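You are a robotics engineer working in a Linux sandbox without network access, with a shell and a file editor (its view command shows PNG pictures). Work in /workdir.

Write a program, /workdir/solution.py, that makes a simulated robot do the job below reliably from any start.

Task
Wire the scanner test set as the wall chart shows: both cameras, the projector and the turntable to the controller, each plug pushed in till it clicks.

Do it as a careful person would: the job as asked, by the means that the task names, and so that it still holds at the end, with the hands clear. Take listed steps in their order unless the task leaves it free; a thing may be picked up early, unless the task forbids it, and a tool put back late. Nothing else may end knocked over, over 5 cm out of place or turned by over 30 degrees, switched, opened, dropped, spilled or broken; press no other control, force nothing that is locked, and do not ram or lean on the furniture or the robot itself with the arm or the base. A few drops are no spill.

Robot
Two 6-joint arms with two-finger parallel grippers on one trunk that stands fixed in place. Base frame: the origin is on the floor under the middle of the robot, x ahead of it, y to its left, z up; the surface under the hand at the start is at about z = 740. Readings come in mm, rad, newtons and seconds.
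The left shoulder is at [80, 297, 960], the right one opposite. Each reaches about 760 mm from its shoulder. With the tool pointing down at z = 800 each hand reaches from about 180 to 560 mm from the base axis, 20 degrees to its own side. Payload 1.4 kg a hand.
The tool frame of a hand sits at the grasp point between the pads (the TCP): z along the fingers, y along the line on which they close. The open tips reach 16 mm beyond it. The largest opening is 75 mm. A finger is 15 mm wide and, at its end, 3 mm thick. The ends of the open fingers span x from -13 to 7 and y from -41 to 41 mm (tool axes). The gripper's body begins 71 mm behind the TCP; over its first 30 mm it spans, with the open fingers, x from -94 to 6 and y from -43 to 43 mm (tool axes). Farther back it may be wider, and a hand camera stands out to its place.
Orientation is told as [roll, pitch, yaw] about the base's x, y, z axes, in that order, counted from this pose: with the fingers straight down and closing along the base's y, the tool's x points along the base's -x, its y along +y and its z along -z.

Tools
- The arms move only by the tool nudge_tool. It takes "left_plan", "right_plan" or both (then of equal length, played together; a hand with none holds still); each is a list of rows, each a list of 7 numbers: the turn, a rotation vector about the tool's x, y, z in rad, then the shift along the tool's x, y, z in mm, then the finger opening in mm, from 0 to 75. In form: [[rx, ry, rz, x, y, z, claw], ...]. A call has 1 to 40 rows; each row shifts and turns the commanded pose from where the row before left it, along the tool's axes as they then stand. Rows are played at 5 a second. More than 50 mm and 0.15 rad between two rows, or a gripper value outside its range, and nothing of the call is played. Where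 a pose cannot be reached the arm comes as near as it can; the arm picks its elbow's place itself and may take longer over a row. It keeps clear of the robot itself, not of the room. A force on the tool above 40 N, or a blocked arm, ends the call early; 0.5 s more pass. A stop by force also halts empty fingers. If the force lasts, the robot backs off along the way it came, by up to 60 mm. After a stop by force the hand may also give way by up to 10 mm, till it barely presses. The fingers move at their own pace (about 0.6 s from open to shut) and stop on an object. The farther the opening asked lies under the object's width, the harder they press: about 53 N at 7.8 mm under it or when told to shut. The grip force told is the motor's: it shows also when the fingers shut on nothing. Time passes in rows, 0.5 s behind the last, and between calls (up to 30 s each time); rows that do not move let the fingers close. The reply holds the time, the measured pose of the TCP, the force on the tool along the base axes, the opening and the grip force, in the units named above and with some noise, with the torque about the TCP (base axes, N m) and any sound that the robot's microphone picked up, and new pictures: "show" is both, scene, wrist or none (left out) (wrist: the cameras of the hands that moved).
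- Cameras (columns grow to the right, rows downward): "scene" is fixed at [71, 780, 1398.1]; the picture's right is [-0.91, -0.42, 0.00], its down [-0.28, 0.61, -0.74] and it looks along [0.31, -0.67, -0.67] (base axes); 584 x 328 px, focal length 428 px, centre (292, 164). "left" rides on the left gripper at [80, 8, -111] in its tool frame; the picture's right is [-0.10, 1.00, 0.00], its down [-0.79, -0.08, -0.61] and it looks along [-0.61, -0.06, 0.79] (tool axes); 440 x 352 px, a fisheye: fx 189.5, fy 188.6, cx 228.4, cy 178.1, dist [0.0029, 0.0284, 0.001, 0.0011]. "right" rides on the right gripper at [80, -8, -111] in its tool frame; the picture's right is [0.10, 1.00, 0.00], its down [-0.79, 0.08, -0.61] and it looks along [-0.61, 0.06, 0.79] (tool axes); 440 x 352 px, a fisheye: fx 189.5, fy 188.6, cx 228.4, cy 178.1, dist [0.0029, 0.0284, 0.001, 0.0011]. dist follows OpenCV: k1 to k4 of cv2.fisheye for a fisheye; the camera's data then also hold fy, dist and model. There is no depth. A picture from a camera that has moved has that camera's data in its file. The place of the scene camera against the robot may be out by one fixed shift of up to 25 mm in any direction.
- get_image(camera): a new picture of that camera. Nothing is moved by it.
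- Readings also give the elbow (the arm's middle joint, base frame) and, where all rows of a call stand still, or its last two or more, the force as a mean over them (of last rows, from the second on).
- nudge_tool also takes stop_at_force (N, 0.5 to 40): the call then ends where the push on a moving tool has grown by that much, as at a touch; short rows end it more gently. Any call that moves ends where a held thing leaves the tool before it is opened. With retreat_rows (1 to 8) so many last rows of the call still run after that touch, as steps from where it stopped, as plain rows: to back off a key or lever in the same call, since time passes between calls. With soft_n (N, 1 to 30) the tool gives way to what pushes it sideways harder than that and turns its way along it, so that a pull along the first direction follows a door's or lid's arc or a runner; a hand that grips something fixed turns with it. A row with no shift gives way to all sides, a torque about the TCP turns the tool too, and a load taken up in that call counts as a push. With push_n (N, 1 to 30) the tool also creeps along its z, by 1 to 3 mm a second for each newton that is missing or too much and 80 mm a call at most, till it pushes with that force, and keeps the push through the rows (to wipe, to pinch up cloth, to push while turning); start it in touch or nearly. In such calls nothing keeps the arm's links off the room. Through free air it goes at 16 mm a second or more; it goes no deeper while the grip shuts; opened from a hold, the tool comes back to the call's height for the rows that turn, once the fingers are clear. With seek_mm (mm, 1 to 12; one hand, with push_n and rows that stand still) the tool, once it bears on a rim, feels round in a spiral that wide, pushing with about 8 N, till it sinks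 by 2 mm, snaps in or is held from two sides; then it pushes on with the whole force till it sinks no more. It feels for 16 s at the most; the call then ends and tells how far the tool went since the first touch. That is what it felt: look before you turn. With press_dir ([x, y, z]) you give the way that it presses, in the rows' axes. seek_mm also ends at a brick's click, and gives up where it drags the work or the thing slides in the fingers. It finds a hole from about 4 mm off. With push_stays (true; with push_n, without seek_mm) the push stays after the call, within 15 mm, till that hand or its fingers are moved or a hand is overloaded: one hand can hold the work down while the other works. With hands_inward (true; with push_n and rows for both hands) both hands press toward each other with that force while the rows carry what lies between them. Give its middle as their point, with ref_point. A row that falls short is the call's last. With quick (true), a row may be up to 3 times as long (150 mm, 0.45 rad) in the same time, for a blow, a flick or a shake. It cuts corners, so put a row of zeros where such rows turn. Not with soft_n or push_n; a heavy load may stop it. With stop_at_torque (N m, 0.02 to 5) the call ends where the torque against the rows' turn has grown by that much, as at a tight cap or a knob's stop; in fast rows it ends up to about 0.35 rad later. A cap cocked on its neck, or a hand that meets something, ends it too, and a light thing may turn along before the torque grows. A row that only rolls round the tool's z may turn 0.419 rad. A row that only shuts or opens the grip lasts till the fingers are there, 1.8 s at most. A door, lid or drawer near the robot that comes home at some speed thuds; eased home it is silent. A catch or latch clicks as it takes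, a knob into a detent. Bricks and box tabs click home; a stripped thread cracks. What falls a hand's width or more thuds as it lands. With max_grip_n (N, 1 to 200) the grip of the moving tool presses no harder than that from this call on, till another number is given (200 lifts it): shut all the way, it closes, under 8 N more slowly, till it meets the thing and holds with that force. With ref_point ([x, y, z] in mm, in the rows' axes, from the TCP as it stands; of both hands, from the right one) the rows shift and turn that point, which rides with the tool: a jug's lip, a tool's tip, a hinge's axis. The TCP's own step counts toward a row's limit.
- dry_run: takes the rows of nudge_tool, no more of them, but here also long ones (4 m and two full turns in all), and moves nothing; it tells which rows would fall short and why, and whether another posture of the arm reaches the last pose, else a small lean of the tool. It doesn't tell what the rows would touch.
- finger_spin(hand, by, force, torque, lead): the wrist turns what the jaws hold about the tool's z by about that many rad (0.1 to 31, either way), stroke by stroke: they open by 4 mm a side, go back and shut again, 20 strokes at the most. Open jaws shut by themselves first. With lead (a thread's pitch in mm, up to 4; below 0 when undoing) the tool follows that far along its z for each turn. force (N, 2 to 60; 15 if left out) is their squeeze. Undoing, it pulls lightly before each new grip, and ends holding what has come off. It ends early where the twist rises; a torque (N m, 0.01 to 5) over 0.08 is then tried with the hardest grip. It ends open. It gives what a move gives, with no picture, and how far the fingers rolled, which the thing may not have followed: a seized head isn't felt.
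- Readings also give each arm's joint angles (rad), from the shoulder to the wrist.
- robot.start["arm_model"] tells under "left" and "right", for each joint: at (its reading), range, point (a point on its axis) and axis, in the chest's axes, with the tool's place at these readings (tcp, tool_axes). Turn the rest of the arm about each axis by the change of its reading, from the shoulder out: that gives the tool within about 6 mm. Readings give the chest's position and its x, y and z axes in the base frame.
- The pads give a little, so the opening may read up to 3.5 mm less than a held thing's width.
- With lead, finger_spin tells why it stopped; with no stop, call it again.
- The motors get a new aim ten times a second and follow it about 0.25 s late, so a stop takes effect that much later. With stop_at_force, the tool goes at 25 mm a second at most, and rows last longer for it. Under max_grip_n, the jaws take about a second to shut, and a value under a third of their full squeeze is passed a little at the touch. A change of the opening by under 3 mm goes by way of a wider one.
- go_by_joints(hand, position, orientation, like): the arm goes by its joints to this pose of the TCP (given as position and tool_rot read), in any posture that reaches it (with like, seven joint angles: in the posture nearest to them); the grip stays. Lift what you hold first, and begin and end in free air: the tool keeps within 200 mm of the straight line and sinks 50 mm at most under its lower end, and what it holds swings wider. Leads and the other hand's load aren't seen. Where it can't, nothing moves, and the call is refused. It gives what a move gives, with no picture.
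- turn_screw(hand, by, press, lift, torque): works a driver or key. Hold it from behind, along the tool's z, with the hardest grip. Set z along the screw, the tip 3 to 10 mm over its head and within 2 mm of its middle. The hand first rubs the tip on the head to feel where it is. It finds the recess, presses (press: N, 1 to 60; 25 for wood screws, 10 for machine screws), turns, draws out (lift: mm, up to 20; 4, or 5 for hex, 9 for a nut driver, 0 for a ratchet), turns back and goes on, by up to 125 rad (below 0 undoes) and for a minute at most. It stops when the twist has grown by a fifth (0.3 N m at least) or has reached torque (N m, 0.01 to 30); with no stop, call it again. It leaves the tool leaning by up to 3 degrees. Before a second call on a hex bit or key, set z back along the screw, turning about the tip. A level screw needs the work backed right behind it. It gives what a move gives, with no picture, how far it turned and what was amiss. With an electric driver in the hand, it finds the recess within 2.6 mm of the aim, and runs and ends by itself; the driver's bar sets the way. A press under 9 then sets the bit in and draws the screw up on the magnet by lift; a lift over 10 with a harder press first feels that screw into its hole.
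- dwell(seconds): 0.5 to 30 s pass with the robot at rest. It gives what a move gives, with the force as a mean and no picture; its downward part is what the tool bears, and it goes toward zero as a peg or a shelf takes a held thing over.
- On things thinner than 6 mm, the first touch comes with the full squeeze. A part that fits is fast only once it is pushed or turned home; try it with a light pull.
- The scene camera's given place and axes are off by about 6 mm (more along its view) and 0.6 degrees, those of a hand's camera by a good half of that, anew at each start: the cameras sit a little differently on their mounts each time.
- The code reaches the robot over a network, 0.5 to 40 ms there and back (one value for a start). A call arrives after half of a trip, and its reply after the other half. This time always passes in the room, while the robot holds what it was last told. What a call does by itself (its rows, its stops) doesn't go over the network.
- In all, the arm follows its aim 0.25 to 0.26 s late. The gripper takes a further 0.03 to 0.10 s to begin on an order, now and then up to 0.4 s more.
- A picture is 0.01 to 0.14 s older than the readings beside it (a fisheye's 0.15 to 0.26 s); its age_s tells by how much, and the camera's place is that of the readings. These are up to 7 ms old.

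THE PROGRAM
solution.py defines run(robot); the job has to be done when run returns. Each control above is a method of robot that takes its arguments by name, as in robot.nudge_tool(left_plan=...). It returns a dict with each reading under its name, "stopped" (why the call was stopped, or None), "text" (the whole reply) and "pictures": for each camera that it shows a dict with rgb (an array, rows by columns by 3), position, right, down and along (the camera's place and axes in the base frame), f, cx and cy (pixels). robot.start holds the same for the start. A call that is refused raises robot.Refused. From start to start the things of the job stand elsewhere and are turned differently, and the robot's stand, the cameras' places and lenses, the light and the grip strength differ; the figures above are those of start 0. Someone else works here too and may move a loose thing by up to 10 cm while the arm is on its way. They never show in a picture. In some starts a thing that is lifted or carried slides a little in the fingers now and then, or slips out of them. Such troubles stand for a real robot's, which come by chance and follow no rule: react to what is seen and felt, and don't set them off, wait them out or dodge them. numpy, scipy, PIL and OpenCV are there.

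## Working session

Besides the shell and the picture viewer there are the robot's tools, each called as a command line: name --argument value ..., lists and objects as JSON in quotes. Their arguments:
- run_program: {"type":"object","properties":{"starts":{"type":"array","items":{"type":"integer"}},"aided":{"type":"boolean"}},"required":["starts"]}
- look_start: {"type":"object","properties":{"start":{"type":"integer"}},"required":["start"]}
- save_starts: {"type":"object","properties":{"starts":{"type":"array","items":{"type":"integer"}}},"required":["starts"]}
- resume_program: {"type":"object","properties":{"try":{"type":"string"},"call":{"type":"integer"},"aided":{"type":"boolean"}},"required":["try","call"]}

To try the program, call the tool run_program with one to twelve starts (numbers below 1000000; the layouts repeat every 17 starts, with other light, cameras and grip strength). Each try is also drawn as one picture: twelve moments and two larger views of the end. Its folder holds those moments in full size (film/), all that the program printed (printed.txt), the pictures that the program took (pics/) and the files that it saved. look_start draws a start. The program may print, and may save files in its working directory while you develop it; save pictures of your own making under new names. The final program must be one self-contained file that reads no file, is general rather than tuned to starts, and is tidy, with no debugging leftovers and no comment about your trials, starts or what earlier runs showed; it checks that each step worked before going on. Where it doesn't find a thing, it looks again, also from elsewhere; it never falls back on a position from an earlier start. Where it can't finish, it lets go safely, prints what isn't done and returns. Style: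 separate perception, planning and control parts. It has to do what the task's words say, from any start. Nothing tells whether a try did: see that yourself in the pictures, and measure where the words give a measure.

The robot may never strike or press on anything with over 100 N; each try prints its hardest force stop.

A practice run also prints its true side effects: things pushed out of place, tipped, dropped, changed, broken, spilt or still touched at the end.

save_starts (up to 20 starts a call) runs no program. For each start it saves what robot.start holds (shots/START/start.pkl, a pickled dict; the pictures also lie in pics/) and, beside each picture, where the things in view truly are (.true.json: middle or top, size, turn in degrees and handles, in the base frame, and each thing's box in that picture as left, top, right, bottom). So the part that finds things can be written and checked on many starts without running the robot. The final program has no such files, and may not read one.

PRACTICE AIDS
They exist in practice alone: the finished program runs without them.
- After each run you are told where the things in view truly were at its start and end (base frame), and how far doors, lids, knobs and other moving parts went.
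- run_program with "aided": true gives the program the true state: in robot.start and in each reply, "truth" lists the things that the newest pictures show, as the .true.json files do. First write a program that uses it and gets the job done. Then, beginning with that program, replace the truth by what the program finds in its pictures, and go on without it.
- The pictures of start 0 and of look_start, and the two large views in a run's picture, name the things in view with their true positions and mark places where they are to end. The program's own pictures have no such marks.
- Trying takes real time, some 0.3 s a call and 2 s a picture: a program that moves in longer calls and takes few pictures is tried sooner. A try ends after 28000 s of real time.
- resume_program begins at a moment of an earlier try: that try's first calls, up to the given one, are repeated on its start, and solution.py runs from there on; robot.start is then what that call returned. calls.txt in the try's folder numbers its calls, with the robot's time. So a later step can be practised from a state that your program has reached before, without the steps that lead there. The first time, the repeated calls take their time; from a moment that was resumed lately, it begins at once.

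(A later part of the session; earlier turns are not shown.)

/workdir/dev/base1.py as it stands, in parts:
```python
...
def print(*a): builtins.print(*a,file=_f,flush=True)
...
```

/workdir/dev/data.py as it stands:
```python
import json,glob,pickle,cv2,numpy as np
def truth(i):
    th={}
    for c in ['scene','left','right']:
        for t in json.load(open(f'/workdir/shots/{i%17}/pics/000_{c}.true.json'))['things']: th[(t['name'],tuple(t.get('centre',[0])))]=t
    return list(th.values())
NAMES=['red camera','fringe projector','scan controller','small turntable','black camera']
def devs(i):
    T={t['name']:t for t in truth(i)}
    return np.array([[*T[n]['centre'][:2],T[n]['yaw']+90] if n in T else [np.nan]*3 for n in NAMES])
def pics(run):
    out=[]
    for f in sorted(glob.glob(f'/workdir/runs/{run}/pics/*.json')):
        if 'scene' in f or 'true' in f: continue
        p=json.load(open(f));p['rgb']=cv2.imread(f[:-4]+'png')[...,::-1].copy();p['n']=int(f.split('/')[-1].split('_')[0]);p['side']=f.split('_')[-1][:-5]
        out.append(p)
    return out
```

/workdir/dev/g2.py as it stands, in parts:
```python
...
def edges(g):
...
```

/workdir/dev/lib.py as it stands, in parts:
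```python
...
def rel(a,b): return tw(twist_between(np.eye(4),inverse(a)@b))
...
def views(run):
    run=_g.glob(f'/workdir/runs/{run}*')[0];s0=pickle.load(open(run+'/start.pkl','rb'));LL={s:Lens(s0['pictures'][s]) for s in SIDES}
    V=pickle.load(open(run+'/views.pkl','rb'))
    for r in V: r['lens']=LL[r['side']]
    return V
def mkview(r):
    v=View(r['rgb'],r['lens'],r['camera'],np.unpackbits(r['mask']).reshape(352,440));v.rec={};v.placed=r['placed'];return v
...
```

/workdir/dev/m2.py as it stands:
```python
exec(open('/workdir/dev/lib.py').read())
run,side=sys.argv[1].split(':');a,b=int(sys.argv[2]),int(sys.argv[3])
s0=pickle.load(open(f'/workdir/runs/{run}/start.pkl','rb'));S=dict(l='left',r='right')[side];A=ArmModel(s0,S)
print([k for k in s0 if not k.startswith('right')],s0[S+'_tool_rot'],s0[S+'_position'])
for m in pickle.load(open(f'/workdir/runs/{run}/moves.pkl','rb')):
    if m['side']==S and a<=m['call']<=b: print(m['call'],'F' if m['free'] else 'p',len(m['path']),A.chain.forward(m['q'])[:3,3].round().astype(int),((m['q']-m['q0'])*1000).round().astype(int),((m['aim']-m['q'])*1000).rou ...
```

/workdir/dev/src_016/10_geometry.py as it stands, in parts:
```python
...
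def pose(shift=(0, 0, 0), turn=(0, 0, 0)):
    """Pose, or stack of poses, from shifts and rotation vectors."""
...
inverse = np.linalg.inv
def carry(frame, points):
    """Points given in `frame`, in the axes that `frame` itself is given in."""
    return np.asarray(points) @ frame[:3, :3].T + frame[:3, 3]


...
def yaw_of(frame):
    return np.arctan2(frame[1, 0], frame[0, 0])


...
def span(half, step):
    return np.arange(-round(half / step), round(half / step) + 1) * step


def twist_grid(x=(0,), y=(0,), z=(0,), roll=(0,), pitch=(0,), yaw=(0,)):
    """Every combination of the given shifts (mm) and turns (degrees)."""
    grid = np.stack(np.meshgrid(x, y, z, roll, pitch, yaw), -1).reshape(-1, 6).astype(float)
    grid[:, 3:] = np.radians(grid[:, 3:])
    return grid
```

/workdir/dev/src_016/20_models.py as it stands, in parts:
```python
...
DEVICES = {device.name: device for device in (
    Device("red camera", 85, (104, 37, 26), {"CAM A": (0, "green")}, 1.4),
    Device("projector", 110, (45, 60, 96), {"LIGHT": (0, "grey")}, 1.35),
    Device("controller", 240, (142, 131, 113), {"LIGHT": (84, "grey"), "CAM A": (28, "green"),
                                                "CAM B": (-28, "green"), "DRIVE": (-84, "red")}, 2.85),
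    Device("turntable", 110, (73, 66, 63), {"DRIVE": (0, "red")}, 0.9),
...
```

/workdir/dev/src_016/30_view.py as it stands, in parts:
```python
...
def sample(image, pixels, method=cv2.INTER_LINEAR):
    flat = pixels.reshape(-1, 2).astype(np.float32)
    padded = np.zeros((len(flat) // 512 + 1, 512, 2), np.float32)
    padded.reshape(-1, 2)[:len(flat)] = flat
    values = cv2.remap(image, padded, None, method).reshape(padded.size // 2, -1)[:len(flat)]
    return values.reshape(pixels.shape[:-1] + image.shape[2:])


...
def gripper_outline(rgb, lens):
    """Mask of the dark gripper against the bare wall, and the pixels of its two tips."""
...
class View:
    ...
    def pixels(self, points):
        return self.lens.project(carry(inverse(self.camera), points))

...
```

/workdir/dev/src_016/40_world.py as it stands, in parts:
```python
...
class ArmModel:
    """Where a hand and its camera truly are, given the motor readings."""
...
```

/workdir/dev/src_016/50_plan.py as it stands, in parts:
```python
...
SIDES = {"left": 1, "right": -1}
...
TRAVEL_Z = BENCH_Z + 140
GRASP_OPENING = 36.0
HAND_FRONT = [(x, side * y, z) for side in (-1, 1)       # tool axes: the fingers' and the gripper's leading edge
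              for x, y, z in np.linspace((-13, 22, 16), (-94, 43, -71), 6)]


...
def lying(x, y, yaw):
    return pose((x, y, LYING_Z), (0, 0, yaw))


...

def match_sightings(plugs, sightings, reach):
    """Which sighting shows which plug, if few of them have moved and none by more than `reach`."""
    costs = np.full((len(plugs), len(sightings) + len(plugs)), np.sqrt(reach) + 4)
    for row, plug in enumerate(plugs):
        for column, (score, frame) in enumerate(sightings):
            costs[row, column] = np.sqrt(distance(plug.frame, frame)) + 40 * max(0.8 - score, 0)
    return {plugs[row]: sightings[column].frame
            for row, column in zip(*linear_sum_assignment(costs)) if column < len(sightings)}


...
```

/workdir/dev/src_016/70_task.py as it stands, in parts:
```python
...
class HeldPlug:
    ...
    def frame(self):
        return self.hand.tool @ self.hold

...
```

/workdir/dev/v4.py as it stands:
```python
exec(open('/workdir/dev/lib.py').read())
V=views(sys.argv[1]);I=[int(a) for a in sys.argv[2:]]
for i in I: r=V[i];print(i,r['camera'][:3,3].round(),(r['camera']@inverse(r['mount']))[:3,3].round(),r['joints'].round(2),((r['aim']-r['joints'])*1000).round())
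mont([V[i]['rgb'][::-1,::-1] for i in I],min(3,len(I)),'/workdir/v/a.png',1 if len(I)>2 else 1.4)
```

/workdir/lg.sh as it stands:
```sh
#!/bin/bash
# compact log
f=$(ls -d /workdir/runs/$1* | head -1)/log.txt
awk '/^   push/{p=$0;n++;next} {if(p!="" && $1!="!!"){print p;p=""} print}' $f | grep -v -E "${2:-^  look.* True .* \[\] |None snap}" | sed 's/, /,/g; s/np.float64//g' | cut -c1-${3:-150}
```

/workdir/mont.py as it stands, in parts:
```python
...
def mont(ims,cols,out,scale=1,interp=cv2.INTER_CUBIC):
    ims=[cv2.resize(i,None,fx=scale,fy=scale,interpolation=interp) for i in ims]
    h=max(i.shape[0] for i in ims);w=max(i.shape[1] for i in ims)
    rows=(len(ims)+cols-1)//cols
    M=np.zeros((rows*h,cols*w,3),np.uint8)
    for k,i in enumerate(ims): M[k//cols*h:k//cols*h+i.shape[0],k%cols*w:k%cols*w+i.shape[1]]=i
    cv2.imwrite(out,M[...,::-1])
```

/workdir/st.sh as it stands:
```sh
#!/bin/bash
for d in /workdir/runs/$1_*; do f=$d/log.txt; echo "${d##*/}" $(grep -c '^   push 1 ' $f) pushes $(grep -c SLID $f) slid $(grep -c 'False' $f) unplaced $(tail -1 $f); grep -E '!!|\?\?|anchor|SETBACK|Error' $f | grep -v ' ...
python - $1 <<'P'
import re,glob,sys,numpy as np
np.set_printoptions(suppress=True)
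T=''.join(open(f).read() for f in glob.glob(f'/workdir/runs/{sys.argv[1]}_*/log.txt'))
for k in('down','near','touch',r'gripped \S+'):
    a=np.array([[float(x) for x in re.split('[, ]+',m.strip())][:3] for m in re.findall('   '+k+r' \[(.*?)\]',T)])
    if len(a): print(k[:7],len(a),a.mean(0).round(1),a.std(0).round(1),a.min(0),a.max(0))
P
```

run_program --starts '[23,24,26,27,28,32,33,34,47]' --aided true

```text
start 23: the program ran to its end; ended at 321 s after 293 calls; force stops 0; side effects: none; picture: runs/017_start23/film.png
truly, at the start (base frame, mm): green data lead middle [307.0, 162.0, 743.0]; green data plug middle [432.0, 15.0, 748.0], turned -80.0 degrees; green data plug middle [375.0, 342.0, 748.0], turned -80.0 degrees; grey trigger lead middle [378.0, 152.0, 744.0]; grey trigger plug middle [432.0, 76.0, 748.0], turned -98.0 degrees; grey trigger plug middle [450.0, 211.0, 748.0], turned -98.0 degrees; red drive lead middle [349.0, -159.0, 745.0]; red drive plug middle [411.0, -89.0, 748.0], turned -89.0 degrees; red drive plug middle [413.0, -226.0, 748.0], turned -88.0 degrees; green data lead middle [344.0, -201.0, 743.0]; green data plug middle [446.0, -38.0, 748.0], turned -91.0 degrees; green data plug middle [437.0, -370.0, 748.0], turned -91.0 degrees; small turntable middle [563.0, -251.0, 787.0], turned -102.0 degrees; scan controller middle [565.0, -24.0, 784.0], turned -89.0 degrees; fringe projector middle [559.0, 174.0, 795.0], turned -94.0 degrees; black camera middle [569.0, -387.0, 795.0], turned -85.0 degrees
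truly, at the end (base frame, mm): green data lead middle [404.0, 167.0, 758.0]; green data plug middle [494.0, 3.0, 780.0], turned -89.0 degrees; green data plug middle [509.0, 330.0, 780.0], turned -91.0 degrees; grey trigger lead middle [423.0, 120.0, 775.0]; grey trigger plug middle [490.0, 58.0, 780.0], turned -88.0 degrees; grey trigger plug middle [486.0, 179.0, 780.0], turned -94.0 degrees; red drive lead middle [427.0, -168.0, 774.0]; red drive plug middle [494.0, -109.0, 780.0], turned -90.0 degrees; red drive plug middle [492.0, -237.0, 780.0], turned -101.0 degrees; green data lead middle [406.0, -229.0, 758.0]; green data plug middle [495.0, -53.0, 780.0], turned -88.0 degrees; green data plug middle [498.0, -394.0, 780.0], turned -84.0 degrees; black camera middle [569.0, -387.0, 795.0], turned -85.0 degrees; red camera middle [579.0, 330.0, 795.0], turned -90.0 degrees; small turntable middle [563.0, -251.0, 787.0], turned -102.0 degrees; fringe projector middle [559.0, 174.0, 795.0], turned -94.0 degrees
All eight plugs are home.

start 24: the program ran to its end; ended at 365 s after 335 calls; force stops 0; side effects: none; picture: runs/017_start24/film.png
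truly, at the start (base frame, mm): green data lead middle [236.0, 190.0, 743.0]; green data plug middle [344.0, 30.0, 748.0], turned -87.0 degrees; green data plug middle [324.0, 362.0, 748.0], turned -87.0 degrees; grey trigger lead middle [329.0, 190.0, 744.0]; grey trigger plug middle [357.0, 101.0, 748.0], turned -116.0 degrees; grey trigger plug middle [416.0, 224.0, 748.0], turned -116.0 degrees; red drive lead middle [315.0, -128.0, 744.0]; red drive plug middle [391.0, -76.0, 748.0], turned -103.0 degrees; red drive plug middle [361.0, -208.0, 748.0], turned -103.0 degrees; green data lead middle [294.0, -194.0, 743.0]; green data plug middle [373.0, -18.0, 748.0], turned -83.0 degrees; green data plug middle [410.0, -348.0, 748.0], turned -83.0 degrees; small turntable middle [506.0, -199.0, 787.0], turned -86.0 degrees; fringe projector middle [523.0, 228.0, 795.0], turned -84.0 degrees; scan controller middle [519.0, 8.0, 784.0], turned -96.0 degrees; black camera middle [527.0, -323.0, 795.0], turned -89.0 degrees
truly, at the end (base frame, mm): green data lead middle [351.0, 210.0, 758.0]; green data plug middle [451.0, 43.0, 780.0], turned -96.0 degrees; green data plug middle [453.0, 363.0, 780.0], turned -95.0 degrees; grey trigger lead middle [385.0, 158.0, 773.0]; grey trigger plug middle [455.0, 98.0, 780.0], turned -94.0 degrees; grey trigger plug middle [451.0, 220.0, 780.0], turned -84.0 degrees; red drive lead middle [374.0, -135.0, 775.0]; red drive plug middle [438.0, -69.0, 780.0], turned -95.0 degrees; red drive plug middle [434.0, -205.0, 780.0], turned -86.0 degrees; green data lead middle [352.0, -167.0, 758.0]; green data plug middle [445.0, -13.0, 780.0], turned -96.0 degrees; green data plug middle [456.0, -325.0, 781.0], turned -88.0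 degrees; black camera middle [527.0, -323.0, 795.0], turned -89.0 degrees; red camera middle [523.0, 356.0, 795.0], turned -95.0 degrees; small turntable middle [506.0, -199.0, 787.0], turned -86.0 degrees; fringe projector middle [523.0, 228.0, 795.0], turned -84.0 degrees
green plug for CAM B on the controller: it slid in the fingers
All eight plugs are home.

start 26: the program ran to its end; ended at 352 s after 326 calls; force stops 0; side effects: none; picture: runs/017_start26/film.png
truly, at the start (base frame, mm): green data lead middle [272.0, 231.0, 743.0]; green data plug middle [346.0, 53.0, 748.0], turned -98.0 degrees; green data plug middle [392.0, 381.0, 748.0], turned -98.0 degrees; grey trigger lead middle [302.0, 191.0, 744.0]; grey trigger plug middle [359.0, 118.0, 748.0], turned -95.0 degrees; grey trigger plug middle [371.0, 253.0, 748.0], turned -95.0 degrees; red drive lead middle [318.0, -134.0, 744.0]; red drive plug middle [392.0, -78.0, 748.0], turned -100.0 degrees; red drive plug middle [368.0, -212.0, 748.0], turned -100.0 degrees; green data lead middle [231.0, -145.0, 743.0]; green data plug middle [346.0, 10.0, 748.0], turned -96.0 degrees; green data plug middle [311.0, -320.0, 748.0], turned -96.0 degrees; scan controller middle [518.0, 15.0, 784.0], turned -95.0 degrees; fringe projector middle [516.0, 234.0, 795.0], turned -81.0 degrees; small turntable middle [506.0, -205.0, 787.0], turned -89.0 degrees; red camera middle [511.0, 374.0, 795.0], turned -91.0 degrees
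truly, at the end (base frame, mm): green data lead middle [345.0, 215.0, 758.0]; green data plug middle [450.0, 49.0, 780.0], turned -95.0 degrees; green data plug middle [441.0, 375.0, 780.0], turned -91.0 degrees; grey trigger lead middle [380.0, 160.0, 772.0]; grey trigger plug middle [452.0, 105.0, 780.0], turned -94.0 degrees; grey trigger plug middle [444.0, 222.0, 780.0], turned -81.0 degrees; red drive lead middle [376.0, -133.0, 775.0]; red drive plug middle [439.0, -63.0, 780.0], turned -93.0 degrees; red drive plug middle [434.0, -206.0, 780.0], turned -89.0 degrees; green data lead middle [352.0, -165.0, 758.0]; green data plug middle [445.0, -7.0, 780.0], turned -94.0 degrees; green data plug middle [455.0, -326.0, 780.0], turned -88.0 degrees; red camera middle [511.0, 374.0, 795.0], turned -91.0 degrees; black camera middle [525.0, -325.0, 795.0], turned -89.0 degrees; fringe projector middle [516.0, 234.0, 795.0], turned -81.0 degrees; small turntable middle [506.0, -205.0, 787.0], turned -89.0 degrees
All eight plugs are home.

start 27: the program ran to its end; ended at 246 s after 211 calls; force stops 1, the hardest at 40 N; side effects: ts cam b lead a is still touched; ts drive lead is still touched; picture: runs/017_start27/film.png
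truly, at the start (base frame, mm): green data lead middle [234.0, 235.0, 743.0]; green data plug middle [324.0, 65.0, 748.0], turned -93.0 degrees; green data plug middle [339.0, 396.0, 748.0], turned -93.0 degrees; grey trigger lead middle [297.0, 208.0, 744.0]; grey trigger plug middle [354.0, 135.0, 748.0], turned -95.0 degrees; grey trigger plug middle [367.0, 270.0, 748.0], turned -95.0 degrees; red drive lead middle [309.0, -92.0, 744.0]; red drive plug middle [387.0, -43.0, 748.0], turned -105.0 degrees; red drive plug middle [352.0, -174.0, 748.0], turned -105.0 degrees; green data lead middle [289.0, -156.0, 743.0]; green data plug middle [388.0, 9.0, 748.0], turned -91.0 degrees; green data plug middle [385.0, -323.0, 748.0], turned -91.0 degrees; fringe projector middle [507.0, 300.0, 795.0], turned -93.0 degrees; red camera middle [509.0, 415.0, 795.0], turned -90.0 degrees; scan controller middle [516.0, 76.0, 784.0], turned -90.0 degrees; small turntable middle [518.0, -146.0, 787.0], turned -97.0 degrees
truly, at the end (base frame, mm): green data lead middle [234.0, 235.0, 743.0]; green data plug middle [324.0, 65.0, 748.0], turned -93.0 degrees; green data plug middle [339.0, 396.0, 748.0], turned -93.0 degrees; grey trigger lead middle [377.0, 232.0, 775.0]; grey trigger plug middle [444.0, 160.0, 780.0], turned -91.0 degrees; grey trigger plug middle [434.0, 303.0, 780.0], turned -92.0 degrees; red drive lead middle [402.0, -36.0, 788.0]; red drive plug middle [443.0, 3.0, 776.0], turned -151.0 degrees; red drive plug middle [446.0, -134.0, 780.0], turned -105.0 degrees; green data lead middle [308.0, -134.0, 752.0]; green data plug middle [413.0, 36.0, 784.0], turned -91.0 degrees; green data plug middle [385.0, -321.0, 748.0], turned -101.0 degrees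; scan controller middle [516.0, 76.0, 784.0], turned -90.0 degrees; small turntable middle [518.0, -146.0, 787.0], turned -97.0 degrees; black camera middle [506.0, -286.0, 795.0], turned -93.0 degrees; fringe projector middle [507.0, 300.0, 795.0], turned -93.0 degrees
green plug for CAM B on the controller: it did not go in
EXC

start 28: the program ran to its end; ended at 139 s after 96 calls; force stops 0; side effects: none; picture: runs/017_start28/film.png
truly, at the start (base frame, mm): green data lead middle [316.0, 276.0, 743.0]; green data plug middle [394.0, 99.0, 748.0], turned -97.0 degrees; green data plug middle [433.0, 429.0, 748.0], turned -97.0 degrees; grey trigger lead middle [364.0, 212.0, 744.0]; grey trigger plug middle [446.0, 167.0, 748.0], turned -72.0 degrees; grey trigger plug middle [403.0, 296.0, 748.0], turned -72.0 degrees; red drive lead middle [362.0, -76.0, 744.0]; red drive plug middle [416.0, 0.0, 748.0], turned -82.0 degrees; red drive plug middle [434.0, -134.0, 748.0], turned -82.0 degrees; green data lead middle [336.0, -117.0, 743.0]; green data plug middle [419.0, 57.0, 748.0], turned -85.0 degrees; green data plug middle [449.0, -274.0, 748.0], turned -85.0 degrees; fringe projector middle [570.0, 284.0, 795.0], turned -97.0 degrees; small turntable middle [557.0, -136.0, 787.0], turned -85.0 degrees; scan controller middle [561.0, 65.0, 784.0], turned -92.0 degrees; red camera middle [573.0, 421.0, 795.0], turned -90.0 degrees
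truly, at the end (base frame, mm): green data lead middle [316.0, 276.0, 743.0]; green data plug middle [394.0, 99.0, 748.0], turned -97.0 degrees; green data plug middle [433.0, 429.0, 748.0], turned -97.0 degrees; grey trigger lead middle [364.0, 212.0, 744.0]; grey trigger plug middle [446.0, 167.0, 748.0], turned -72.0 degrees; grey trigger plug middle [403.0, 296.0, 748.0], turned -72.0 degrees; red drive lead middle [362.0, -76.0, 744.0]; red drive plug middle [416.0, 0.0, 748.0], turned -82.0 degrees; red drive plug middle [434.0, -134.0, 748.0], turned -82.0 degrees; green data lead middle [336.0, -117.0, 743.0]; green data plug middle [419.0, 57.0, 748.0], turned -85.0 degrees; green data plug middle [449.0, -274.0, 748.0], turned -85.0 degrees; red camera middle [573.0, 421.0, 795.0], turned -90.0 degrees; fringe projector middle [570.0, 284.0, 795.0], turned -97.0 degrees; black camera middle [575.0, -271.0, 795.0], turned -84.0 degrees; camera lens middle [390.0, -665.0, 765.0], turned -90.0 degrees
Stopped early: not found: black camera
Not done: all plugs

start 32: the program ran to its end; ended at 347 s after 319 calls; force stops 0; side effects: none; picture: runs/017_start32/film.png
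truly, at the start (base frame, mm): green data lead middle [297.0, 220.0, 743.0]; green data plug middle [396.0, 55.0, 748.0], turned -90.0 degrees; green data plug middle [394.0, 387.0, 748.0], turned -90.0 degrees; grey trigger lead middle [330.0, 240.0, 744.0]; grey trigger plug middle [373.0, 157.0, 748.0], turned -106.0 degrees; grey trigger plug middle [411.0, 288.0, 748.0], turned -106.0 degrees; red drive lead middle [304.0, -148.0, 744.0]; red drive plug middle [351.0, -67.0, 748.0], turned -77.0 degrees; red drive plug middle [381.0, -200.0, 748.0], turned -77.0 degrees; green data lead middle [268.0, -145.0, 743.0]; green data plug middle [414.0, -18.0, 748.0], turned -108.0 degrees; green data plug middle [309.0, -333.0, 748.0], turned -108.0 degrees; small turntable middle [503.0, -175.0, 787.0], turned -90.0 degrees; fringe projector middle [515.0, 235.0, 795.0], turned -89.0 degrees; scan controller middle [521.0, 24.0, 784.0], turned -92.0 degrees; black camera middle [529.0, -340.0, 795.0], turned -90.0 degrees
truly, at the end (base frame, mm): green data lead middle [347.0, 211.0, 759.0]; green data plug middle [451.0, 54.0, 781.0], turned -92.0 degrees; green data plug middle [452.0, 364.0, 780.0], turned -90.0 degrees; grey trigger lead middle [381.0, 171.0, 774.0]; grey trigger plug middle [451.0, 110.0, 780.0], turned -91.0 degrees; grey trigger plug middle [442.0, 234.0, 780.0], turned -89.0 degrees; red drive lead middle [373.0, -115.0, 774.0]; red drive plug middle [446.0, -58.0, 780.0], turned -92.0 degrees; red drive plug middle [431.0, -176.0, 780.0], turned -89.0 degrees; green data lead middle [362.0, -171.0, 757.0]; green data plug middle [450.0, -2.0, 780.0], turned -92.0 degrees; green data plug middle [458.0, -341.0, 780.0], turned -90.0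 degrees; red camera middle [522.0, 364.0, 795.0], turned -90.0 degrees; black camera middle [529.0, -340.0, 795.0], turned -90.0 degrees; fringe projector middle [515.0, 235.0, 795.0], turned -89.0 degrees; small turntable middle [503.0, -175.0, 787.0], turned -90.0 degrees
All eight plugs are home.

start 33: the program ran to its end; ended at 353 s after 310 calls; force stops 0; side effects: none; picture: runs/017_start33/film.png
truly, at the start (base frame, mm): green data lead middle [269.0, 87.0, 743.0]; green data plug middle [378.0, -73.0, 748.0], turned -86.0 degrees; green data plug middle [356.0, 259.0, 748.0], turned -86.0 degrees; grey trigger lead middle [394.0, 127.0, 744.0]; grey trigger plug middle [464.0, 66.0, 748.0], turned -84.0 degrees; grey trigger plug middle [450.0, 202.0, 748.0], turned -84.0 degrees; red drive lead middle [340.0, -239.0, 744.0]; red drive plug middle [413.0, -182.0, 748.0], turned -99.0 degrees; red drive plug middle [392.0, -316.0, 748.0], turned -99.0 degrees; green data lead middle [322.0, -289.0, 743.0]; green data plug middle [424.0, -125.0, 748.0], turned -91.0 degrees; green data plug middle [417.0, -457.0, 748.0], turned -91.0 degrees; scan controller middle [572.0, -84.0, 784.0], turned -90.0 degrees; small turntable middle [578.0, -302.0, 787.0], turned -90.0 degrees; fringe projector middle [566.0, 133.0, 795.0], turned -87.0 degrees; red camera middle [573.0, 273.0, 795.0], turned -80.0 degrees
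truly, at the end (base frame, mm): green data lead middle [397.0, 96.0, 758.0]; green data plug middle [501.0, -56.0, 780.0], turned -90.0 degrees; green data plug middle [503.0, 261.0, 780.0], turned -81.0 degrees; grey trigger lead middle [432.0, 61.0, 774.0]; grey trigger plug middle [499.0, -1.0, 780.0], turned -89.0 degrees; grey trigger plug middle [496.0, 128.0, 780.0], turned -86.0 degrees; red drive lead middle [439.0, -236.0, 775.0]; red drive plug middle [499.0, -168.0, 780.0], turned -90.0 degrees; red drive plug middle [506.0, -303.0, 780.0], turned -89.0 degrees; green data lead middle [406.0, -278.0, 758.0]; green data plug middle [501.0, -112.0, 780.0], turned -90.0 degrees; green data plug middle [502.0, -443.0, 780.0], turned -89.0 degrees; black camera middle [573.0, -442.0, 795.0], turned -90.0 degrees; small turntable middle [578.0, -302.0, 787.0], turned -90.0 degrees; red camera middle [573.0, 273.0, 795.0], turned -80.0 degrees; fringe projector middle [569.0, 133.0, 795.0], turned -86.0 degrees
All eight plugs are home.

start 34: the program ran to its end; ended at 362 s after 322 calls; force stops 0; side effects: none; picture: runs/017_start34/film.png
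truly, at the start (base frame, mm): green data lead middle [253.0, 310.0, 743.0]; green data plug middle [355.0, 146.0, 748.0], turned -89.0 degrees; green data plug middle [347.0, 478.0, 748.0], turned -89.0 degrees; grey trigger lead middle [347.0, 279.0, 744.0]; grey trigger plug middle [410.0, 210.0, 748.0], turned -91.0 degrees; grey trigger plug middle [411.0, 346.0, 748.0], turned -91.0 degrees; red drive lead middle [310.0, -44.0, 744.0]; red drive plug middle [371.0, 26.0, 748.0], turned -88.0 degrees; red drive plug middle [375.0, -110.0, 748.0], turned -88.0 degrees; green data lead middle [235.0, -33.0, 743.0]; green data plug middle [370.0, 104.0, 748.0], turned -104.0 degrees; green data plug middle [290.0, -218.0, 748.0], turned -104.0 degrees; fringe projector middle [524.0, 327.0, 795.0], turned -96.0 degrees; small turntable middle [525.0, -97.0, 787.0], turned -85.0 degrees; scan controller middle [520.0, 127.0, 784.0], turned -89.0 degrees; red camera middle [511.0, 469.0, 795.0], turned -101.0 degrees
truly, at the end (base frame, mm): green data lead middle [354.0, 324.0, 758.0]; green data plug middle [450.0, 154.0, 780.0], turned -89.0 degrees; green data plug middle [442.0, 482.0, 780.0], turned -101.0 degrees; grey trigger lead middle [384.0, 275.0, 774.0]; grey trigger plug middle [447.0, 210.0, 780.0], turned -89.0 degrees; grey trigger plug middle [452.0, 334.0, 780.0], turned -96.0 degrees; red drive lead middle [391.0, -34.0, 775.0]; red drive plug middle [449.0, 42.0, 780.0], turned -88.0 degrees; red drive plug middle [453.0, -103.0, 780.0], turned -85.0 degrees; green data lead middle [361.0, -72.0, 757.0]; green data plug middle [450.0, 98.0, 780.0], turned -89.0 degrees; green data plug middle [459.0, -240.0, 780.0], turned -90.0 degrees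; red camera middle [511.0, 469.0, 795.0], turned -101.0 degrees; fringe projector middle [524.0, 327.0, 795.0], turned -96.0 degrees; black camera middle [529.0, -240.0, 795.0], turned -90.0 degrees; camera lens middle [340.0, -615.0, 765.0], turned -90.0 degrees
All eight plugs are home.

start 47: the program ran to its end; ended at 355 s after 326 calls; force stops 0; side effects: none; picture: runs/017_start47/film.png
truly, at the start (base frame, mm): green data lead middle [248.0, 211.0, 743.0]; green data plug middle [307.0, 28.0, 748.0], turned -103.0 degrees; green data plug middle [380.0, 352.0, 748.0], turned -103.0 degrees; grey trigger lead middle [335.0, 254.0, 744.0]; grey trigger plug middle [358.0, 163.0, 748.0], turned -119.0 degrees; grey trigger plug middle [424.0, 282.0, 748.0], turned -119.0 degrees; red drive lead middle [332.0, -174.0, 744.0]; red drive plug middle [403.0, -114.0, 748.0], turned -97.0 degrees; red drive plug middle [386.0, -249.0, 748.0], turned -97.0 degrees; green data lead middle [283.0, -151.0, 743.0]; green data plug middle [403.0, 20.0, 748.0], turned -98.0 degrees; green data plug middle [359.0, -309.0, 748.0], turned -97.0 degrees; small turntable middle [513.0, -198.0, 787.0], turned -87.0 degrees; scan controller middle [507.0, 24.0, 784.0], turned -91.0 degrees; fringe projector middle [527.0, 243.0, 795.0], turned -94.0 degrees; black camera middle [523.0, -318.0, 795.0], turned -94.0 degrees
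truly, at the end (base frame, mm): green data lead middle [349.0, 222.0, 758.0]; green data plug middle [440.0, 57.0, 780.0], turned -93.0 degrees; green data plug middle [458.0, 380.0, 780.0], turned -91.0 degrees; grey trigger lead middle [384.0, 185.0, 774.0]; grey trigger plug middle [441.0, 113.0, 779.0], turned -93.0 degrees; grey trigger plug middle [455.0, 248.0, 780.0], turned -94.0 degrees; red drive lead middle [378.0, -130.0, 776.0]; red drive plug middle [433.0, -55.0, 780.0], turned -92.0 degrees; red drive plug middle [440.0, -202.0, 780.0], turned -87.0 degrees; green data lead middle [344.0, -173.0, 757.0]; green data plug middle [438.0, 1.0, 780.0], turned -93.0 degrees; green data plug middle [453.0, -313.0, 780.0], turned -93.0 degrees; black camera middle [523.0, -318.0, 795.0], turned -94.0 degrees; red camera middle [529.0, 380.0, 795.0], turned -90.0 degrees; small turntable middle [513.0, -198.0, 787.0], turned -87.0 degrees; fringe projector middle [527.0, 243.0, 795.0], turned -94.0 degrees
All eight plugs are home.
```

```bash
cd /workdir; ./st.sh 017; ./lg.sh 017_start27 'follow|down|None snap|near|touch' 140 | sed 's/the commanded pose.*//' | awk '/== red plug for DRIVE on the turn/{p=1} p' | tail -60
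```

```text
017_start23 8 pushes 0 slid 0 unplaced real 434 cpu 16
017_start24 8 pushes 1 slid 0 unplaced real 494 cpu 16
   SETBACK it slid in the fingers
017_start26 8 pushes 0 slid 0 unplaced real 464 cpu 16
017_start27 4 pushes 1 slid 0 unplaced real 366 cpu 13
   anchor moved 40 [2.3,-1.3,2.3,-0.1,-0.2,0.0]
   anchor moved 169 [1.7,-0.6,2.2,-0.1,-0.3,0.0]
   !! 181 stopped in row 2 (left hand): the force on the tool passed its limit at 40 N (the readings are from after the stop); 
   SETBACK it did not go in
   !! 210 None pop
TypeError: can't multiply sequence by non-int of type 'numpy.bool'
017_start28 0 pushes 0 slid 12 unplaced real 140 cpu 22
017_start32 8 pushes 0 slid 0 unplaced real 479 cpu 15
017_start33 9 pushes 0 slid 0 unplaced real 474 cpu 16
   anchor moved 26 [1.1,0.9,2.1,0.3,-0.4,-0.4]
017_start34 8 pushes 0 slid 0 unplaced real 466 cpu 16
017_start47 8 pushes 0 slid 0 unplaced real 460 cpu 16
   anchor moved 26 [2.9,2.2,3.7,0.4,-0.5,-0.1]
   anchor moved 40 [3.4,-1.1,0.4,-0.1,-0.1,0.2]
   anchor moved 107 [-2.3,0.2,-1.2,-0.0,0.0,0.0]
   anchor moved 197 [1.8,-0.0,3.1,0.1,-0.1,-0.2]
   anchor moved 200 [-0.7,-0.1,-3.7,0.0,0.4,-0.0]
down 68 [0.2 0.  0.6] [1.4 1.4 0.8] [-2.8 -5.5 -0.8] [3.8 2.8 4. ]
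near 63 [-6.   0.3 -0.8] [0.9 1.  0.7] [-7.6 -2.  -2.4] [-3.8  3.3  1.4]
touch 61 [-1.6 -0.1 -0.6] [1.  1.  0.8] [-4.2 -2.3 -2.7] [0.7 2.9 1.4]
gripped 68 [-1.   0.  -0.6] [1.3 0.  0.8] [-5.5  0.  -3.5] [2.1 0.  1.1]
  look 31 r True [-1.0,0.4,0.2,-0.2,-0.1,0.5] 352 0.98 [] 0.1s call 151
   tip [-22.4,0.4,2.9,-0.1,-2.2,0.4] true [-19.8,1.1,2.5,0.0,-1.0,1.0] 
  look 32 r True [0.1,0.1,-0.2,-0.0,-0.1,-0.0] 303 0.96 [] 0.1s call 153
   tip [-4.2,0.5,-1.3,-0.2,1.7,-0.2] true [-4.6,-0.1,-0.5,-0.0,1.0,1.0] 
   push 12.5 [12.6,0.0,1.1,0.0,-0.4,-0.3] [-16.9  -0.9  -1.1] 17.0
  look 33 r True [-1.3,0.8,0.0,-0.1,0.2,0.0] 339 0.95 [] 0.1s call 167
   seated? DRIVE turntable 0.84 [-1.2,-0.3,0.0,-0.0,-0.7,-0.3]
== green plug for CAM B on the controller 388,13,-2 call 167
   anchor moved 169 [1.7,-0.6,2.2,-0.1,-0.3,0.0]
  look 34 l True [0.0,1.7,-1.1,0.5,0.1,-0.1] 389 0.97 [] 0.1s call 173
   locate 388,13,-2 [(0.89,'386,18,-1'),(0.87,'321,74,-3')]
  look 35 l True [-0.2,0.2,-0.7,0.1,0.1,-0.0] 378 0.96 [] 0.1s call 176
   !! 181 stopped in row 2 (left hand): the force on the tool passed its limit at 40 N (the readings are from after the stop); the commanded
  look 36 l True [0.6,0.9,-0.4,0.0,0.1,0.0] 361 0.99 [] 0.1s call 182
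   gripped 16.8 [-4.0,0.0,-3.5,0.0,0.9,0.0] est [-43.7,-46.2,-32.4,-2.7,0.3,-1.6] true [-40.5,-45.5,-31.0,0.0,0.0,-1.0]
  look 37 l True [-1.4,-2.4,0.9,-0.2,-0.2,-0.4] 335 0.94 [] 0.1s call 184
   tip [-40.8,-28.6,-5.0,-3.6,3.8,-4.4] true [-38.7,-28.6,-5.5,0.1,3.0,-5.0] 
  look 38 l True [0.0,-0.1,0.1,-0.1,0.0,-0.1] 340 0.96 [] 0.1s call 186
   tip [-40.5,-27.1,-5.6,-3.8,3.4,-4.2] true [-38.6,-26.1,-6.5,0.1,3.0,-4.0] 
  look 39 l True [-0.0,0.0,-0.4,0.1,0.0,-0.0] 326 0.93 [] 0.1s call 188
   tip [-40.4,-26.0,-7.7,-3.6,4.0,-4.2] true [-38.6,-25.1,-7.5,0.1,3.0,-4.0] 
  look 40 l True [0.3,-0.0,0.1,-0.1,-0.1,0.1] 331 0.93 [] 0.1s call 190
   tip [-40.4,-25.5,-7.7,-3.6,3.9,-4.1] true [-38.6,-25.1,-7.5,0.1,3.0,-4.0] 
  look 41 l True [0.2,0.0,-0.3,0.0,0.0,-0.0] 336 0.94 [] 0.1s call 192
   tip [-40.2,-25.2,-8.2,-3.4,3.7,-4.1] true [-38.6,-24.1,-8.5,0.1,3.0,-4.0] 
  look 42 l True [-0.2,0.0,0.4,0.0,0.0,0.0] 338 0.94 [] 0.1s call 194
   tip [-40.2,-25.2,-8.2,-3.5,3.8,-4.1] true [-38.6,-24.1,-8.5,0.1,3.0,-4.0] 
   SETBACK it did not go in
== green plug for CAM B on the controller 387,17,-1 call 199
  look 43 l True [0.3,1.8,-1.0,0.3,0.2,0.4] 391 0.97 [] 0.1s call 203
   locate 387,17,-1 [(0.93,'389,20,-3'),(0.87,'321,73,-2')]
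  look 44 l True [0.4,-0.1,-0.1,0.1,-0.1,-0.0] 355 0.96 [] 0.1s call 206
  look 45 l True [-0.6,-0.6,-0.3,-0.0,0.1,-0.1] 322 0.94 [] 0.1s call 209
   gripped 17.0 [-1.7,0.0,-1.5,0.0,0.6,0.0] est [-41.8,-42.6,-32.5,-0.9,0.4,-4.1] true [-40.6,-42.1,-32.0,0.0,0.0,-4.0]
   !! 210 None pop
  look 46 l True [0.7,-0.2,1.3,-0.1,-0.2,0.0] 370 0.99 [] 0.1s call 211
 "solution.py",line 1540,in run
    else: _run(spy)
          ~~~~^^^^^
  File "solution.py",line 1467,in run
    cell.wire()
    ~~~~~~~~~^^
  File "solution.py",line 1324,in wire
    self.connect(plug)
    ~~~~~~~~~~~~^^^^^^
  File "solution.py",line 1295,in connect
    if not held.plug_in():
           ~~~~~~~~~~~~^^
  File "solution.py",line 1442,in plug_in
    if not self.line_up(offset):
           ~~~~~~~~~~~~^^^^^^^^
  File "solution.py",line 1414,in line_up
    self.measure()
    ~~~~~~~~~~~~^^
  File "solution.py",line 1387,in measure
    log('   tip',rel(self.plug.socket(self.world),frame @ kind.tip),'true',true_tip(self.plug,frame),'SLID' * self.has_slid)  # DEV
                                                                                                           ~~~~~~~^~~~~~~~~~~~~~~
TypeError: can't multiply sequence by non-int of type 'numpy.bool'

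real 366 cpu 13
```

```bash
cd /workdir && ./lg.sh 017_start28 'xx|^red|^green|^grey' 120 | head -24
```

```text
  look 0 l True [0.4,-3.0,3.2,-1.4,0.1,-0.2] 560 1.0 [] 1.7s call 19
  look 1 l True [-1.3,-1.1,-0.0,-0.4,0.1,0.4] 542 1.0 [] 0.3s call 22
  look 2 r False [0.0,0.0,0.0,0.0,0.0,-0.0] 36 0.07 ['controller','red camera','projector','turntable'] 1.3s call 27
  look 3 r False [0.0,0.0,0.0,-0.0,0.0,0.0] 19 0.17 ['turntable'] 1.0s call 30
  look 4 r False [0.0,0.0,0.0,0.0,-0.0,-0.0] 42 0.08 ['controller','red camera','projector','turntable'] 1.2s call 33
  look 5 r False [0.0,0.0,0.0,-0.0,0.0,-0.0] 43 0.11 ['controller','projector','turntable'] 1.2s call 36
  look 6 r False [0.0,0.0,0.0,-0.0,0.0,0.0] 14 0.18 ['projector'] 0.9s call 39
  look 7 r False [0.0,0.0,0.0,0.0,-0.0,0.0] 44 0.15 ['controller','projector','turntable'] 1.2s call 42
  look 8 l True [-0.5,-1.4,0.4,0.6,0.0,0.5] 403 0.99 [] 0.3s call 47
  look 9 l True [-0.1,0.7,1.5,0.2,0.0,-0.0] 392 0.98 [] 0.3s call 50
  look 10 r False [0.0,0.0,0.0,-0.0,-0.0,0.0] 58 0.11 ['controller','red camera','projector','turntable'] 1.3s call 55
  look 11 r False [0.0,0.0,0.0,-0.0,-0.0,-0.0] 55 0.13 ['controller','red camera','projector','turntable'] 1.4s call 58
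  look 12 r False [0.0,0.0,0.0,-0.0,0.0,-0.0] 20 0.2 ['turntable'] 1.1s call 61
  look 13 l True [-0.8,0.2,-1.8,0.0,0.2,-0.1] 524 0.99 [] 0.3s call 66
  look 14 l True [0.2,0.0,-0.1,-0.0,-0.2,-0.1] 526 0.99 [] 0.3s call 69
  look 15 l True [-0.2,-0.1,0.5,-0.1,0.0,0.1] 431 0.98 [] 0.3s call 72
  look 16 r False [0.0,0.0,0.0,-0.0,0.0,0.0] 25 0.22 ['projector','turntable'] 1.0s call 77
  look 17 r False [0.0,0.0,0.0,0.0,0.0,0.0] 49 0.16 ['controller','projector','turntable'] 1.2s call 80
  look 18 r False [0.0,0.0,0.0,-0.0,0.0,0.0] 17 0.19 ['turntable'] 1.0s call 83
  look 19 l True [0.4,-0.5,-0.8,0.3,-0.0,0.2] 345 0.97 [] 0.3s call 88
  look 20 l True [0.2,0.3,1.0,0.2,-0.1,-0.1] 387 0.99 [] 0.3s call 91
  look 21 l True [-0.2,0.5,0.4,-0.0,0.0,0.0] 222 0.98 [] 0.3s call 94
real 140 cpu 22
```

```bash
cd /workdir && python dev/v4.py 017_start27 33 34 36 38 42 46 | cut -c1-60; python dev/m2.py 017_start27:l 172 196 | tail -n +2; grep -A3 'look 35' runs/017_start27/log.txt | tail -3 | cut -c1-100
```

```text
33 [ 310. -122.  872.] [ 439. -127.  826.] [0.49 0.43 2.   0
34 [253.  30. 837.] [375.  13. 792.] [0.87 0.57 1.93 0.16 2.
36 [258.  29. 804.] [381.  13. 761.] [0.86 0.63 1.98 0.   1.
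38 [264.  57. 837.] [384.  34. 789.] [0.78 0.52 2.02 0.07 1.
42 [264.  58. 835.] [385.  36. 786.] [0.77 0.53 2.02 0.07 1.
46 [278.  59. 837.] [402.  45. 795.] [0.76 0.52 2.   0.06 1.
175 F 4 [377  -5 784] [ -7  27  32 -79   2  14] [-12  25  12  -8   2  15]
177 F 5 [381  -7 769] [-11  41  18 -84 -19  10] [-13  25  18  -7 -19  16]
178 p 1 [382  -5 768] [-8  1  3  0 -9  2] [ -8  28  20  30 -13  -2]
179 p 1 [380  -3 767] [2 0 4 3 9 1] [12 30 19 37 16 -5]
180 p 1 [380  -3 767] [ 2  1 -1 -2  3  0] [ 12  30  -4  44 -22  -7]
183 F 15 [386  16 796] [ -75 -109   30   78  -97  -90] [-43  19   8 -21  77 -23]
185 F 13 [386  18 795] [-5  0  7 -7 -1  0] [-42  20  14 -30 120 -23]
187 F 9 [387  19 794] [-2  3  0  0  0  0] [-43  20 -25 -16 115 -22]
189 F 9 [386  19 794] [ 0  0  2 -1  1  0] [-41  16  12 -25 120 -22]
191 F 9 [386  20 793] [ 1  0  2 -2  4  0] [-42  17   9 -22 116 -23]
193 F 9 [387  20 793] [-1  1  0 -2 -2  0] [-40  14  10 -19 118 -22]
195 F 15 [378   0 774] [ 91  88 -37 -28 133  74] [  7  20   9 -14  22  15]
196 F 3 [381   0 769] [ -5  16   1 -20   1   0] [ -8  21  -5 -13  21  -1]
   follow 0.85 [1.4, 0.1, -0.5, -1.8, 0.3, 0.7]
   down [3.8, -5.5, 4.0] [-0.3 -1.5  4.6]
   !! 181 stopped in row 2 (left hand): the force on the tool passed its limit at 40 N (the readings
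```

View /workdir/v/a.png

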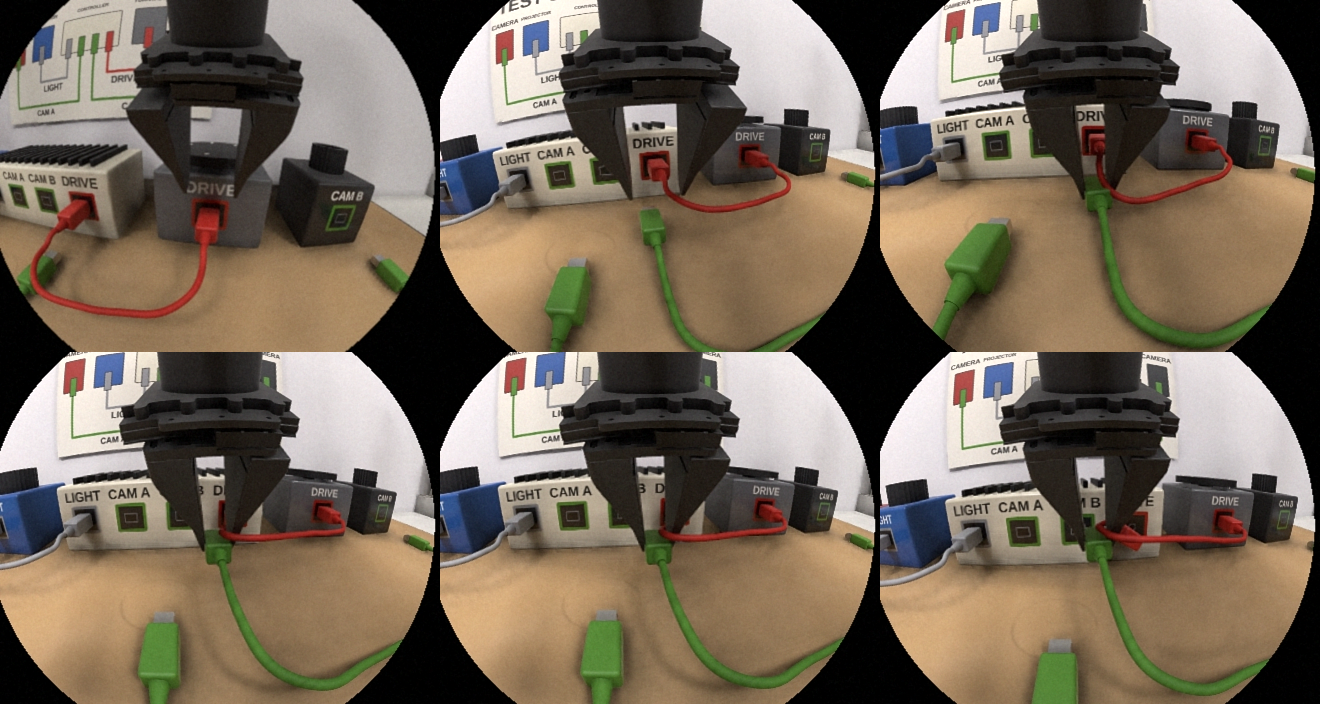

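```bash
cd /workdir && cat > dev/v5.py <<'E'
exec(open('/workdir/dev/lib.py').read())
V=views(sys.argv[1]);ims=[]
s0=pickle.load(open(_g.glob(f'/workdir/runs/{sys.argv[1]}*')[0]+'/start.pkl','rb'))
for i in map(int,sys.argv[2:]):
    r=V[i];v=mkview(r);im=v.rgb.clip(0,255).astype(np.uint8).copy();print(i,rel(ArmModel(s0,r['side']).mount,r['mount']),(v.rgb.mean((0,1))/r['rgb'].mean((0,1))).round(2))
    for n,f in r['frames'].items():
        for p in v.pixels(carry(f,DEVICES[n].edges.point)): cv2.circle(im,tuple(p.round().astype(int).tolist()),0,(255,255,0))
    ims.append(im[::-1,::-1])
mont(ims,min(3,len(ims)),'/workdir/v/a.png',1 if len(ims)>2 else 1.4)
E
python dev/v5.py 017_start28 0 2 4
```

```text
0 [ 2.8  1.2 -1.3 -0.   0.  -0. ] [1.01 1.01 1.01]
2 [-0.8  6.  -1.   0.  -0.   0. ] [1. 1. 1.]
4 [-0.8  6.  -1.   0.  -0.   0. ] [1. 1. 1.]
```

View /workdir/v/a.png

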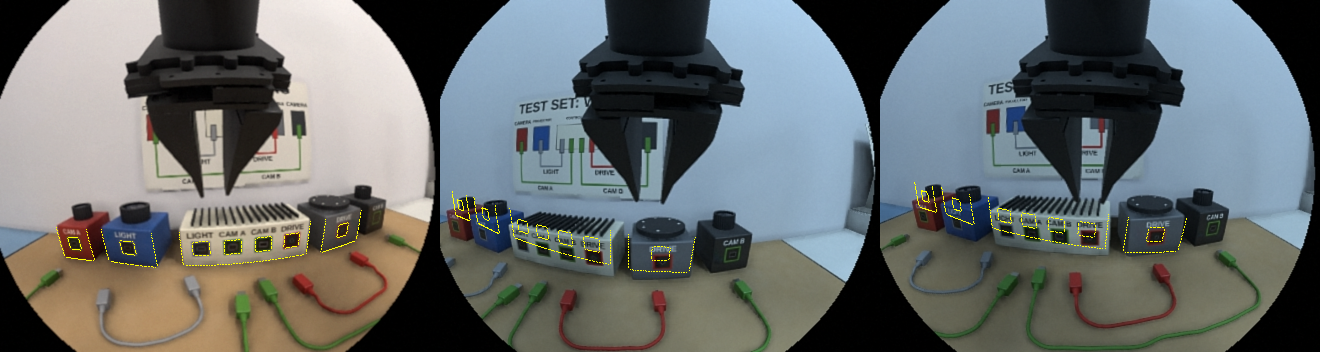

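```bash
cd /workdir && ls runs/017_start28/pics | head -8 | tr '\n' ' '; cat > dev/w1.py <<'E'
exec(open('/workdir/dev/lib.py').read())
O=[]
for run in sorted(_g.glob('/workdir/runs/01[467]_*')):
    V=views(run.split('/')[-1])
    for side in SIDES:
        f=sorted(_g.glob(run+f'/pics/*{side}.png'))[1];im=cv2.imread(f)[...,::-1];R=[r for r in V if r['side']==side];L=R[0]['lens']
        wall=np.median(im[L.lit&~gripper_outline(im,L)[0]],0);B=[]
        for r in R:
            v=mkview(r);p=v.pixels(twist_grid(np.arange(330,440,10),r['camera'][1,3]+span(200,10),(740,))[:,:3]);ok=sample(v.clear,p)>.99
            B.append(np.median(sample(np.float32(r['rgb']),p)[ok],0))
        B=np.array(B);c=B/wall;O.append(np.r_[wall,np.median(c,0)[1],np.median(c[:,::2]/c[:,1:2],0),(c[:,::2]/c[:,1:2]).std(0),c[:,1].std()])
O=np.array(O);print(O[np.argsort(O[:,0]/O[:,2])][[0,1,2,3,-4,-3,-2,-1]].round(2));print(np.median(O,0).round(2),O.min(0).round(2),O.max(0).round(2),sep='\n')
E
python dev/w1.py
```

```text
000_left.json 000_left.png 000_right.json 000_right.png 000_scene.json 000_scene.png 003_left.json 003_left.png [[138.   164.   186.     0.69   1.19   0.75   0.01   0.     0.06]
 [155.   167.   186.     0.68   1.34   0.65   0.01   0.01   0.03]
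 [147.   152.   163.     0.81   1.27   0.68   0.02   0.01   0.03]
 [163.   165.   177.     0.71   1.25   0.68   0.01   0.01   0.04]
 [153.   144.   133.     0.83   1.17   0.78   0.01   0.01   0.02]
 [201.   182.   169.     0.67   1.13   0.78   0.01   0.01   0.02]
 [201.   182.   169.     0.67   1.13   0.78   0.01   0.01   0.03]
 [174.   160.   145.     0.77   1.15   0.79   0.02   0.01   0.02]]
[172.   167.5  169.     0.71   1.19   0.73   0.01   0.01   0.03]
[138.   132.   132.     0.63   1.13   0.65   0.01   0.     0.01]
[203.   192.   198.     0.9    1.34   0.79   0.03   0.01   0.06]
```

```bash
cd /workdir && cat dev/q1.py | head -20; grep -A6 -E 'def (truth|devs)' dev/data.py data.py 2>/dev/null | head -24; python - <<'E'
p='src/50_plan.py';s=open(p).read()
s=s.replace('''def match_sightings(''','''def beside_cable(world, plug, other):
    """Where a lying plug is, seen from the cable that hangs from `other` once that is seated.

    Gives how far it is back along the cable, how far aside toward its own socket, and that direction.
    """
    seat = other.seat(world)
    along, aside, _ = carry(inverse(seat), plug.frame[:3, 3])
    side = np.sign(carry(inverse(seat), plug.seat(world)[:3, 3])[1])
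    return -along, side * aside, side * seat[:3, 1]


def work_order(world, plugs):
    """Reorders the leads where the cable of one would come to hang over a plug of a later one."""
    leads = list(zip(plugs[::2], plugs[1::2]))

    def hindrance(first, later):
        places = [beside_cable(world, plug, other) for other in leads[first] for plug in leads[later]]
        room = min(aside + max(back - CABLE_OVERHANG, 0) for back, aside, _ in places)
        return max(CABLE_ROOM + 15 - room, 0) ** 2 + 50 * (first > later)

    order = min(itertools.permutations(range(len(leads))),
                key=lambda order: sum(hindrance(*pair) for pair in itertools.combinations(order, 2)))
    return [plug for k in order for plug in leads[k]]


def side_step(world, plug, others):
    """A spot a little aside for a plug that lies so that the fingers would catch a seated lead; else None."""
    for other in others:
        back, aside, direction = beside_cable(world, plug, other)
        if other.seated and other.label != plug.label and back < CABLE_OVERHANG and abs(aside) < CABLE_ROOM:
            return pose(16 * direction) @ lying(*plug.frame[:2, 3], yaw_of(plug.frame))
    return None


def match_sightings(''')
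s=s.replace('''GRASP_OPENING = 36.0
''','''GRASP_OPENING = 36.0
CABLE_OVERHANG = 100.0      # how far behind a seated plug its cable hangs in the fingers' way
CABLE_ROOM = 30.0           # how far beside that cable a plug can be grasped freely
''')
open(p,'w').write(s)
E
```

```text
exec(open('/workdir/dev/lib.py').read())
for i in range(17):
    s=pickle.load(open(f'/workdir/shots/{i}/start.pkl','rb'));D=devs(i)
    P=[t for t in truth(i) if 'plug' in t['name']]
    P.sort(key=lambda t:-t['centre'][1])
    print(i,np.round(s['left_position']).astype(int),np.round(s['right_position']).astype(int),'dev',' '.join('%.0f,%.0f,%.0f'%(d[0]-54,d[1],d[2]) for d in D))
    print('     ',' '.join('%s(%.0f,%.0f,%.0f)'%(t['name'][:4:3],*t['centre'][:2],t['yaw']+90) for t in P))
dev/data.py:def truth(i):
dev/data.py-    th={}
dev/data.py-    for c in ['scene','left','right']:
dev/data.py-        for t in json.load(open(f'/workdir/shots/{i%17}/pics/000_{c}.true.json'))['things']: th[(t['name'],tuple(t.get('centre',[0])))]=t
dev/data.py-    return list(th.values())
dev/data.py-NAMES=['red camera','fringe projector','scan controller','small turntable','black camera']
dev/data.py:def devs(i):
dev/data.py-    T={t['name']:t for t in truth(i)}
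dev/data.py-    return np.array([[*T[n]['centre'][:2],T[n]['yaw']+90] if n in T else [np.nan]*3 for n in NAMES])
dev/data.py-def pics(run):
dev/data.py-    out=[]
dev/data.py-    for f in sorted(glob.glob(f'/workdir/runs/{run}/pics/*.json')):
dev/data.py-        if 'scene' in f or 'true' in f: continue
```

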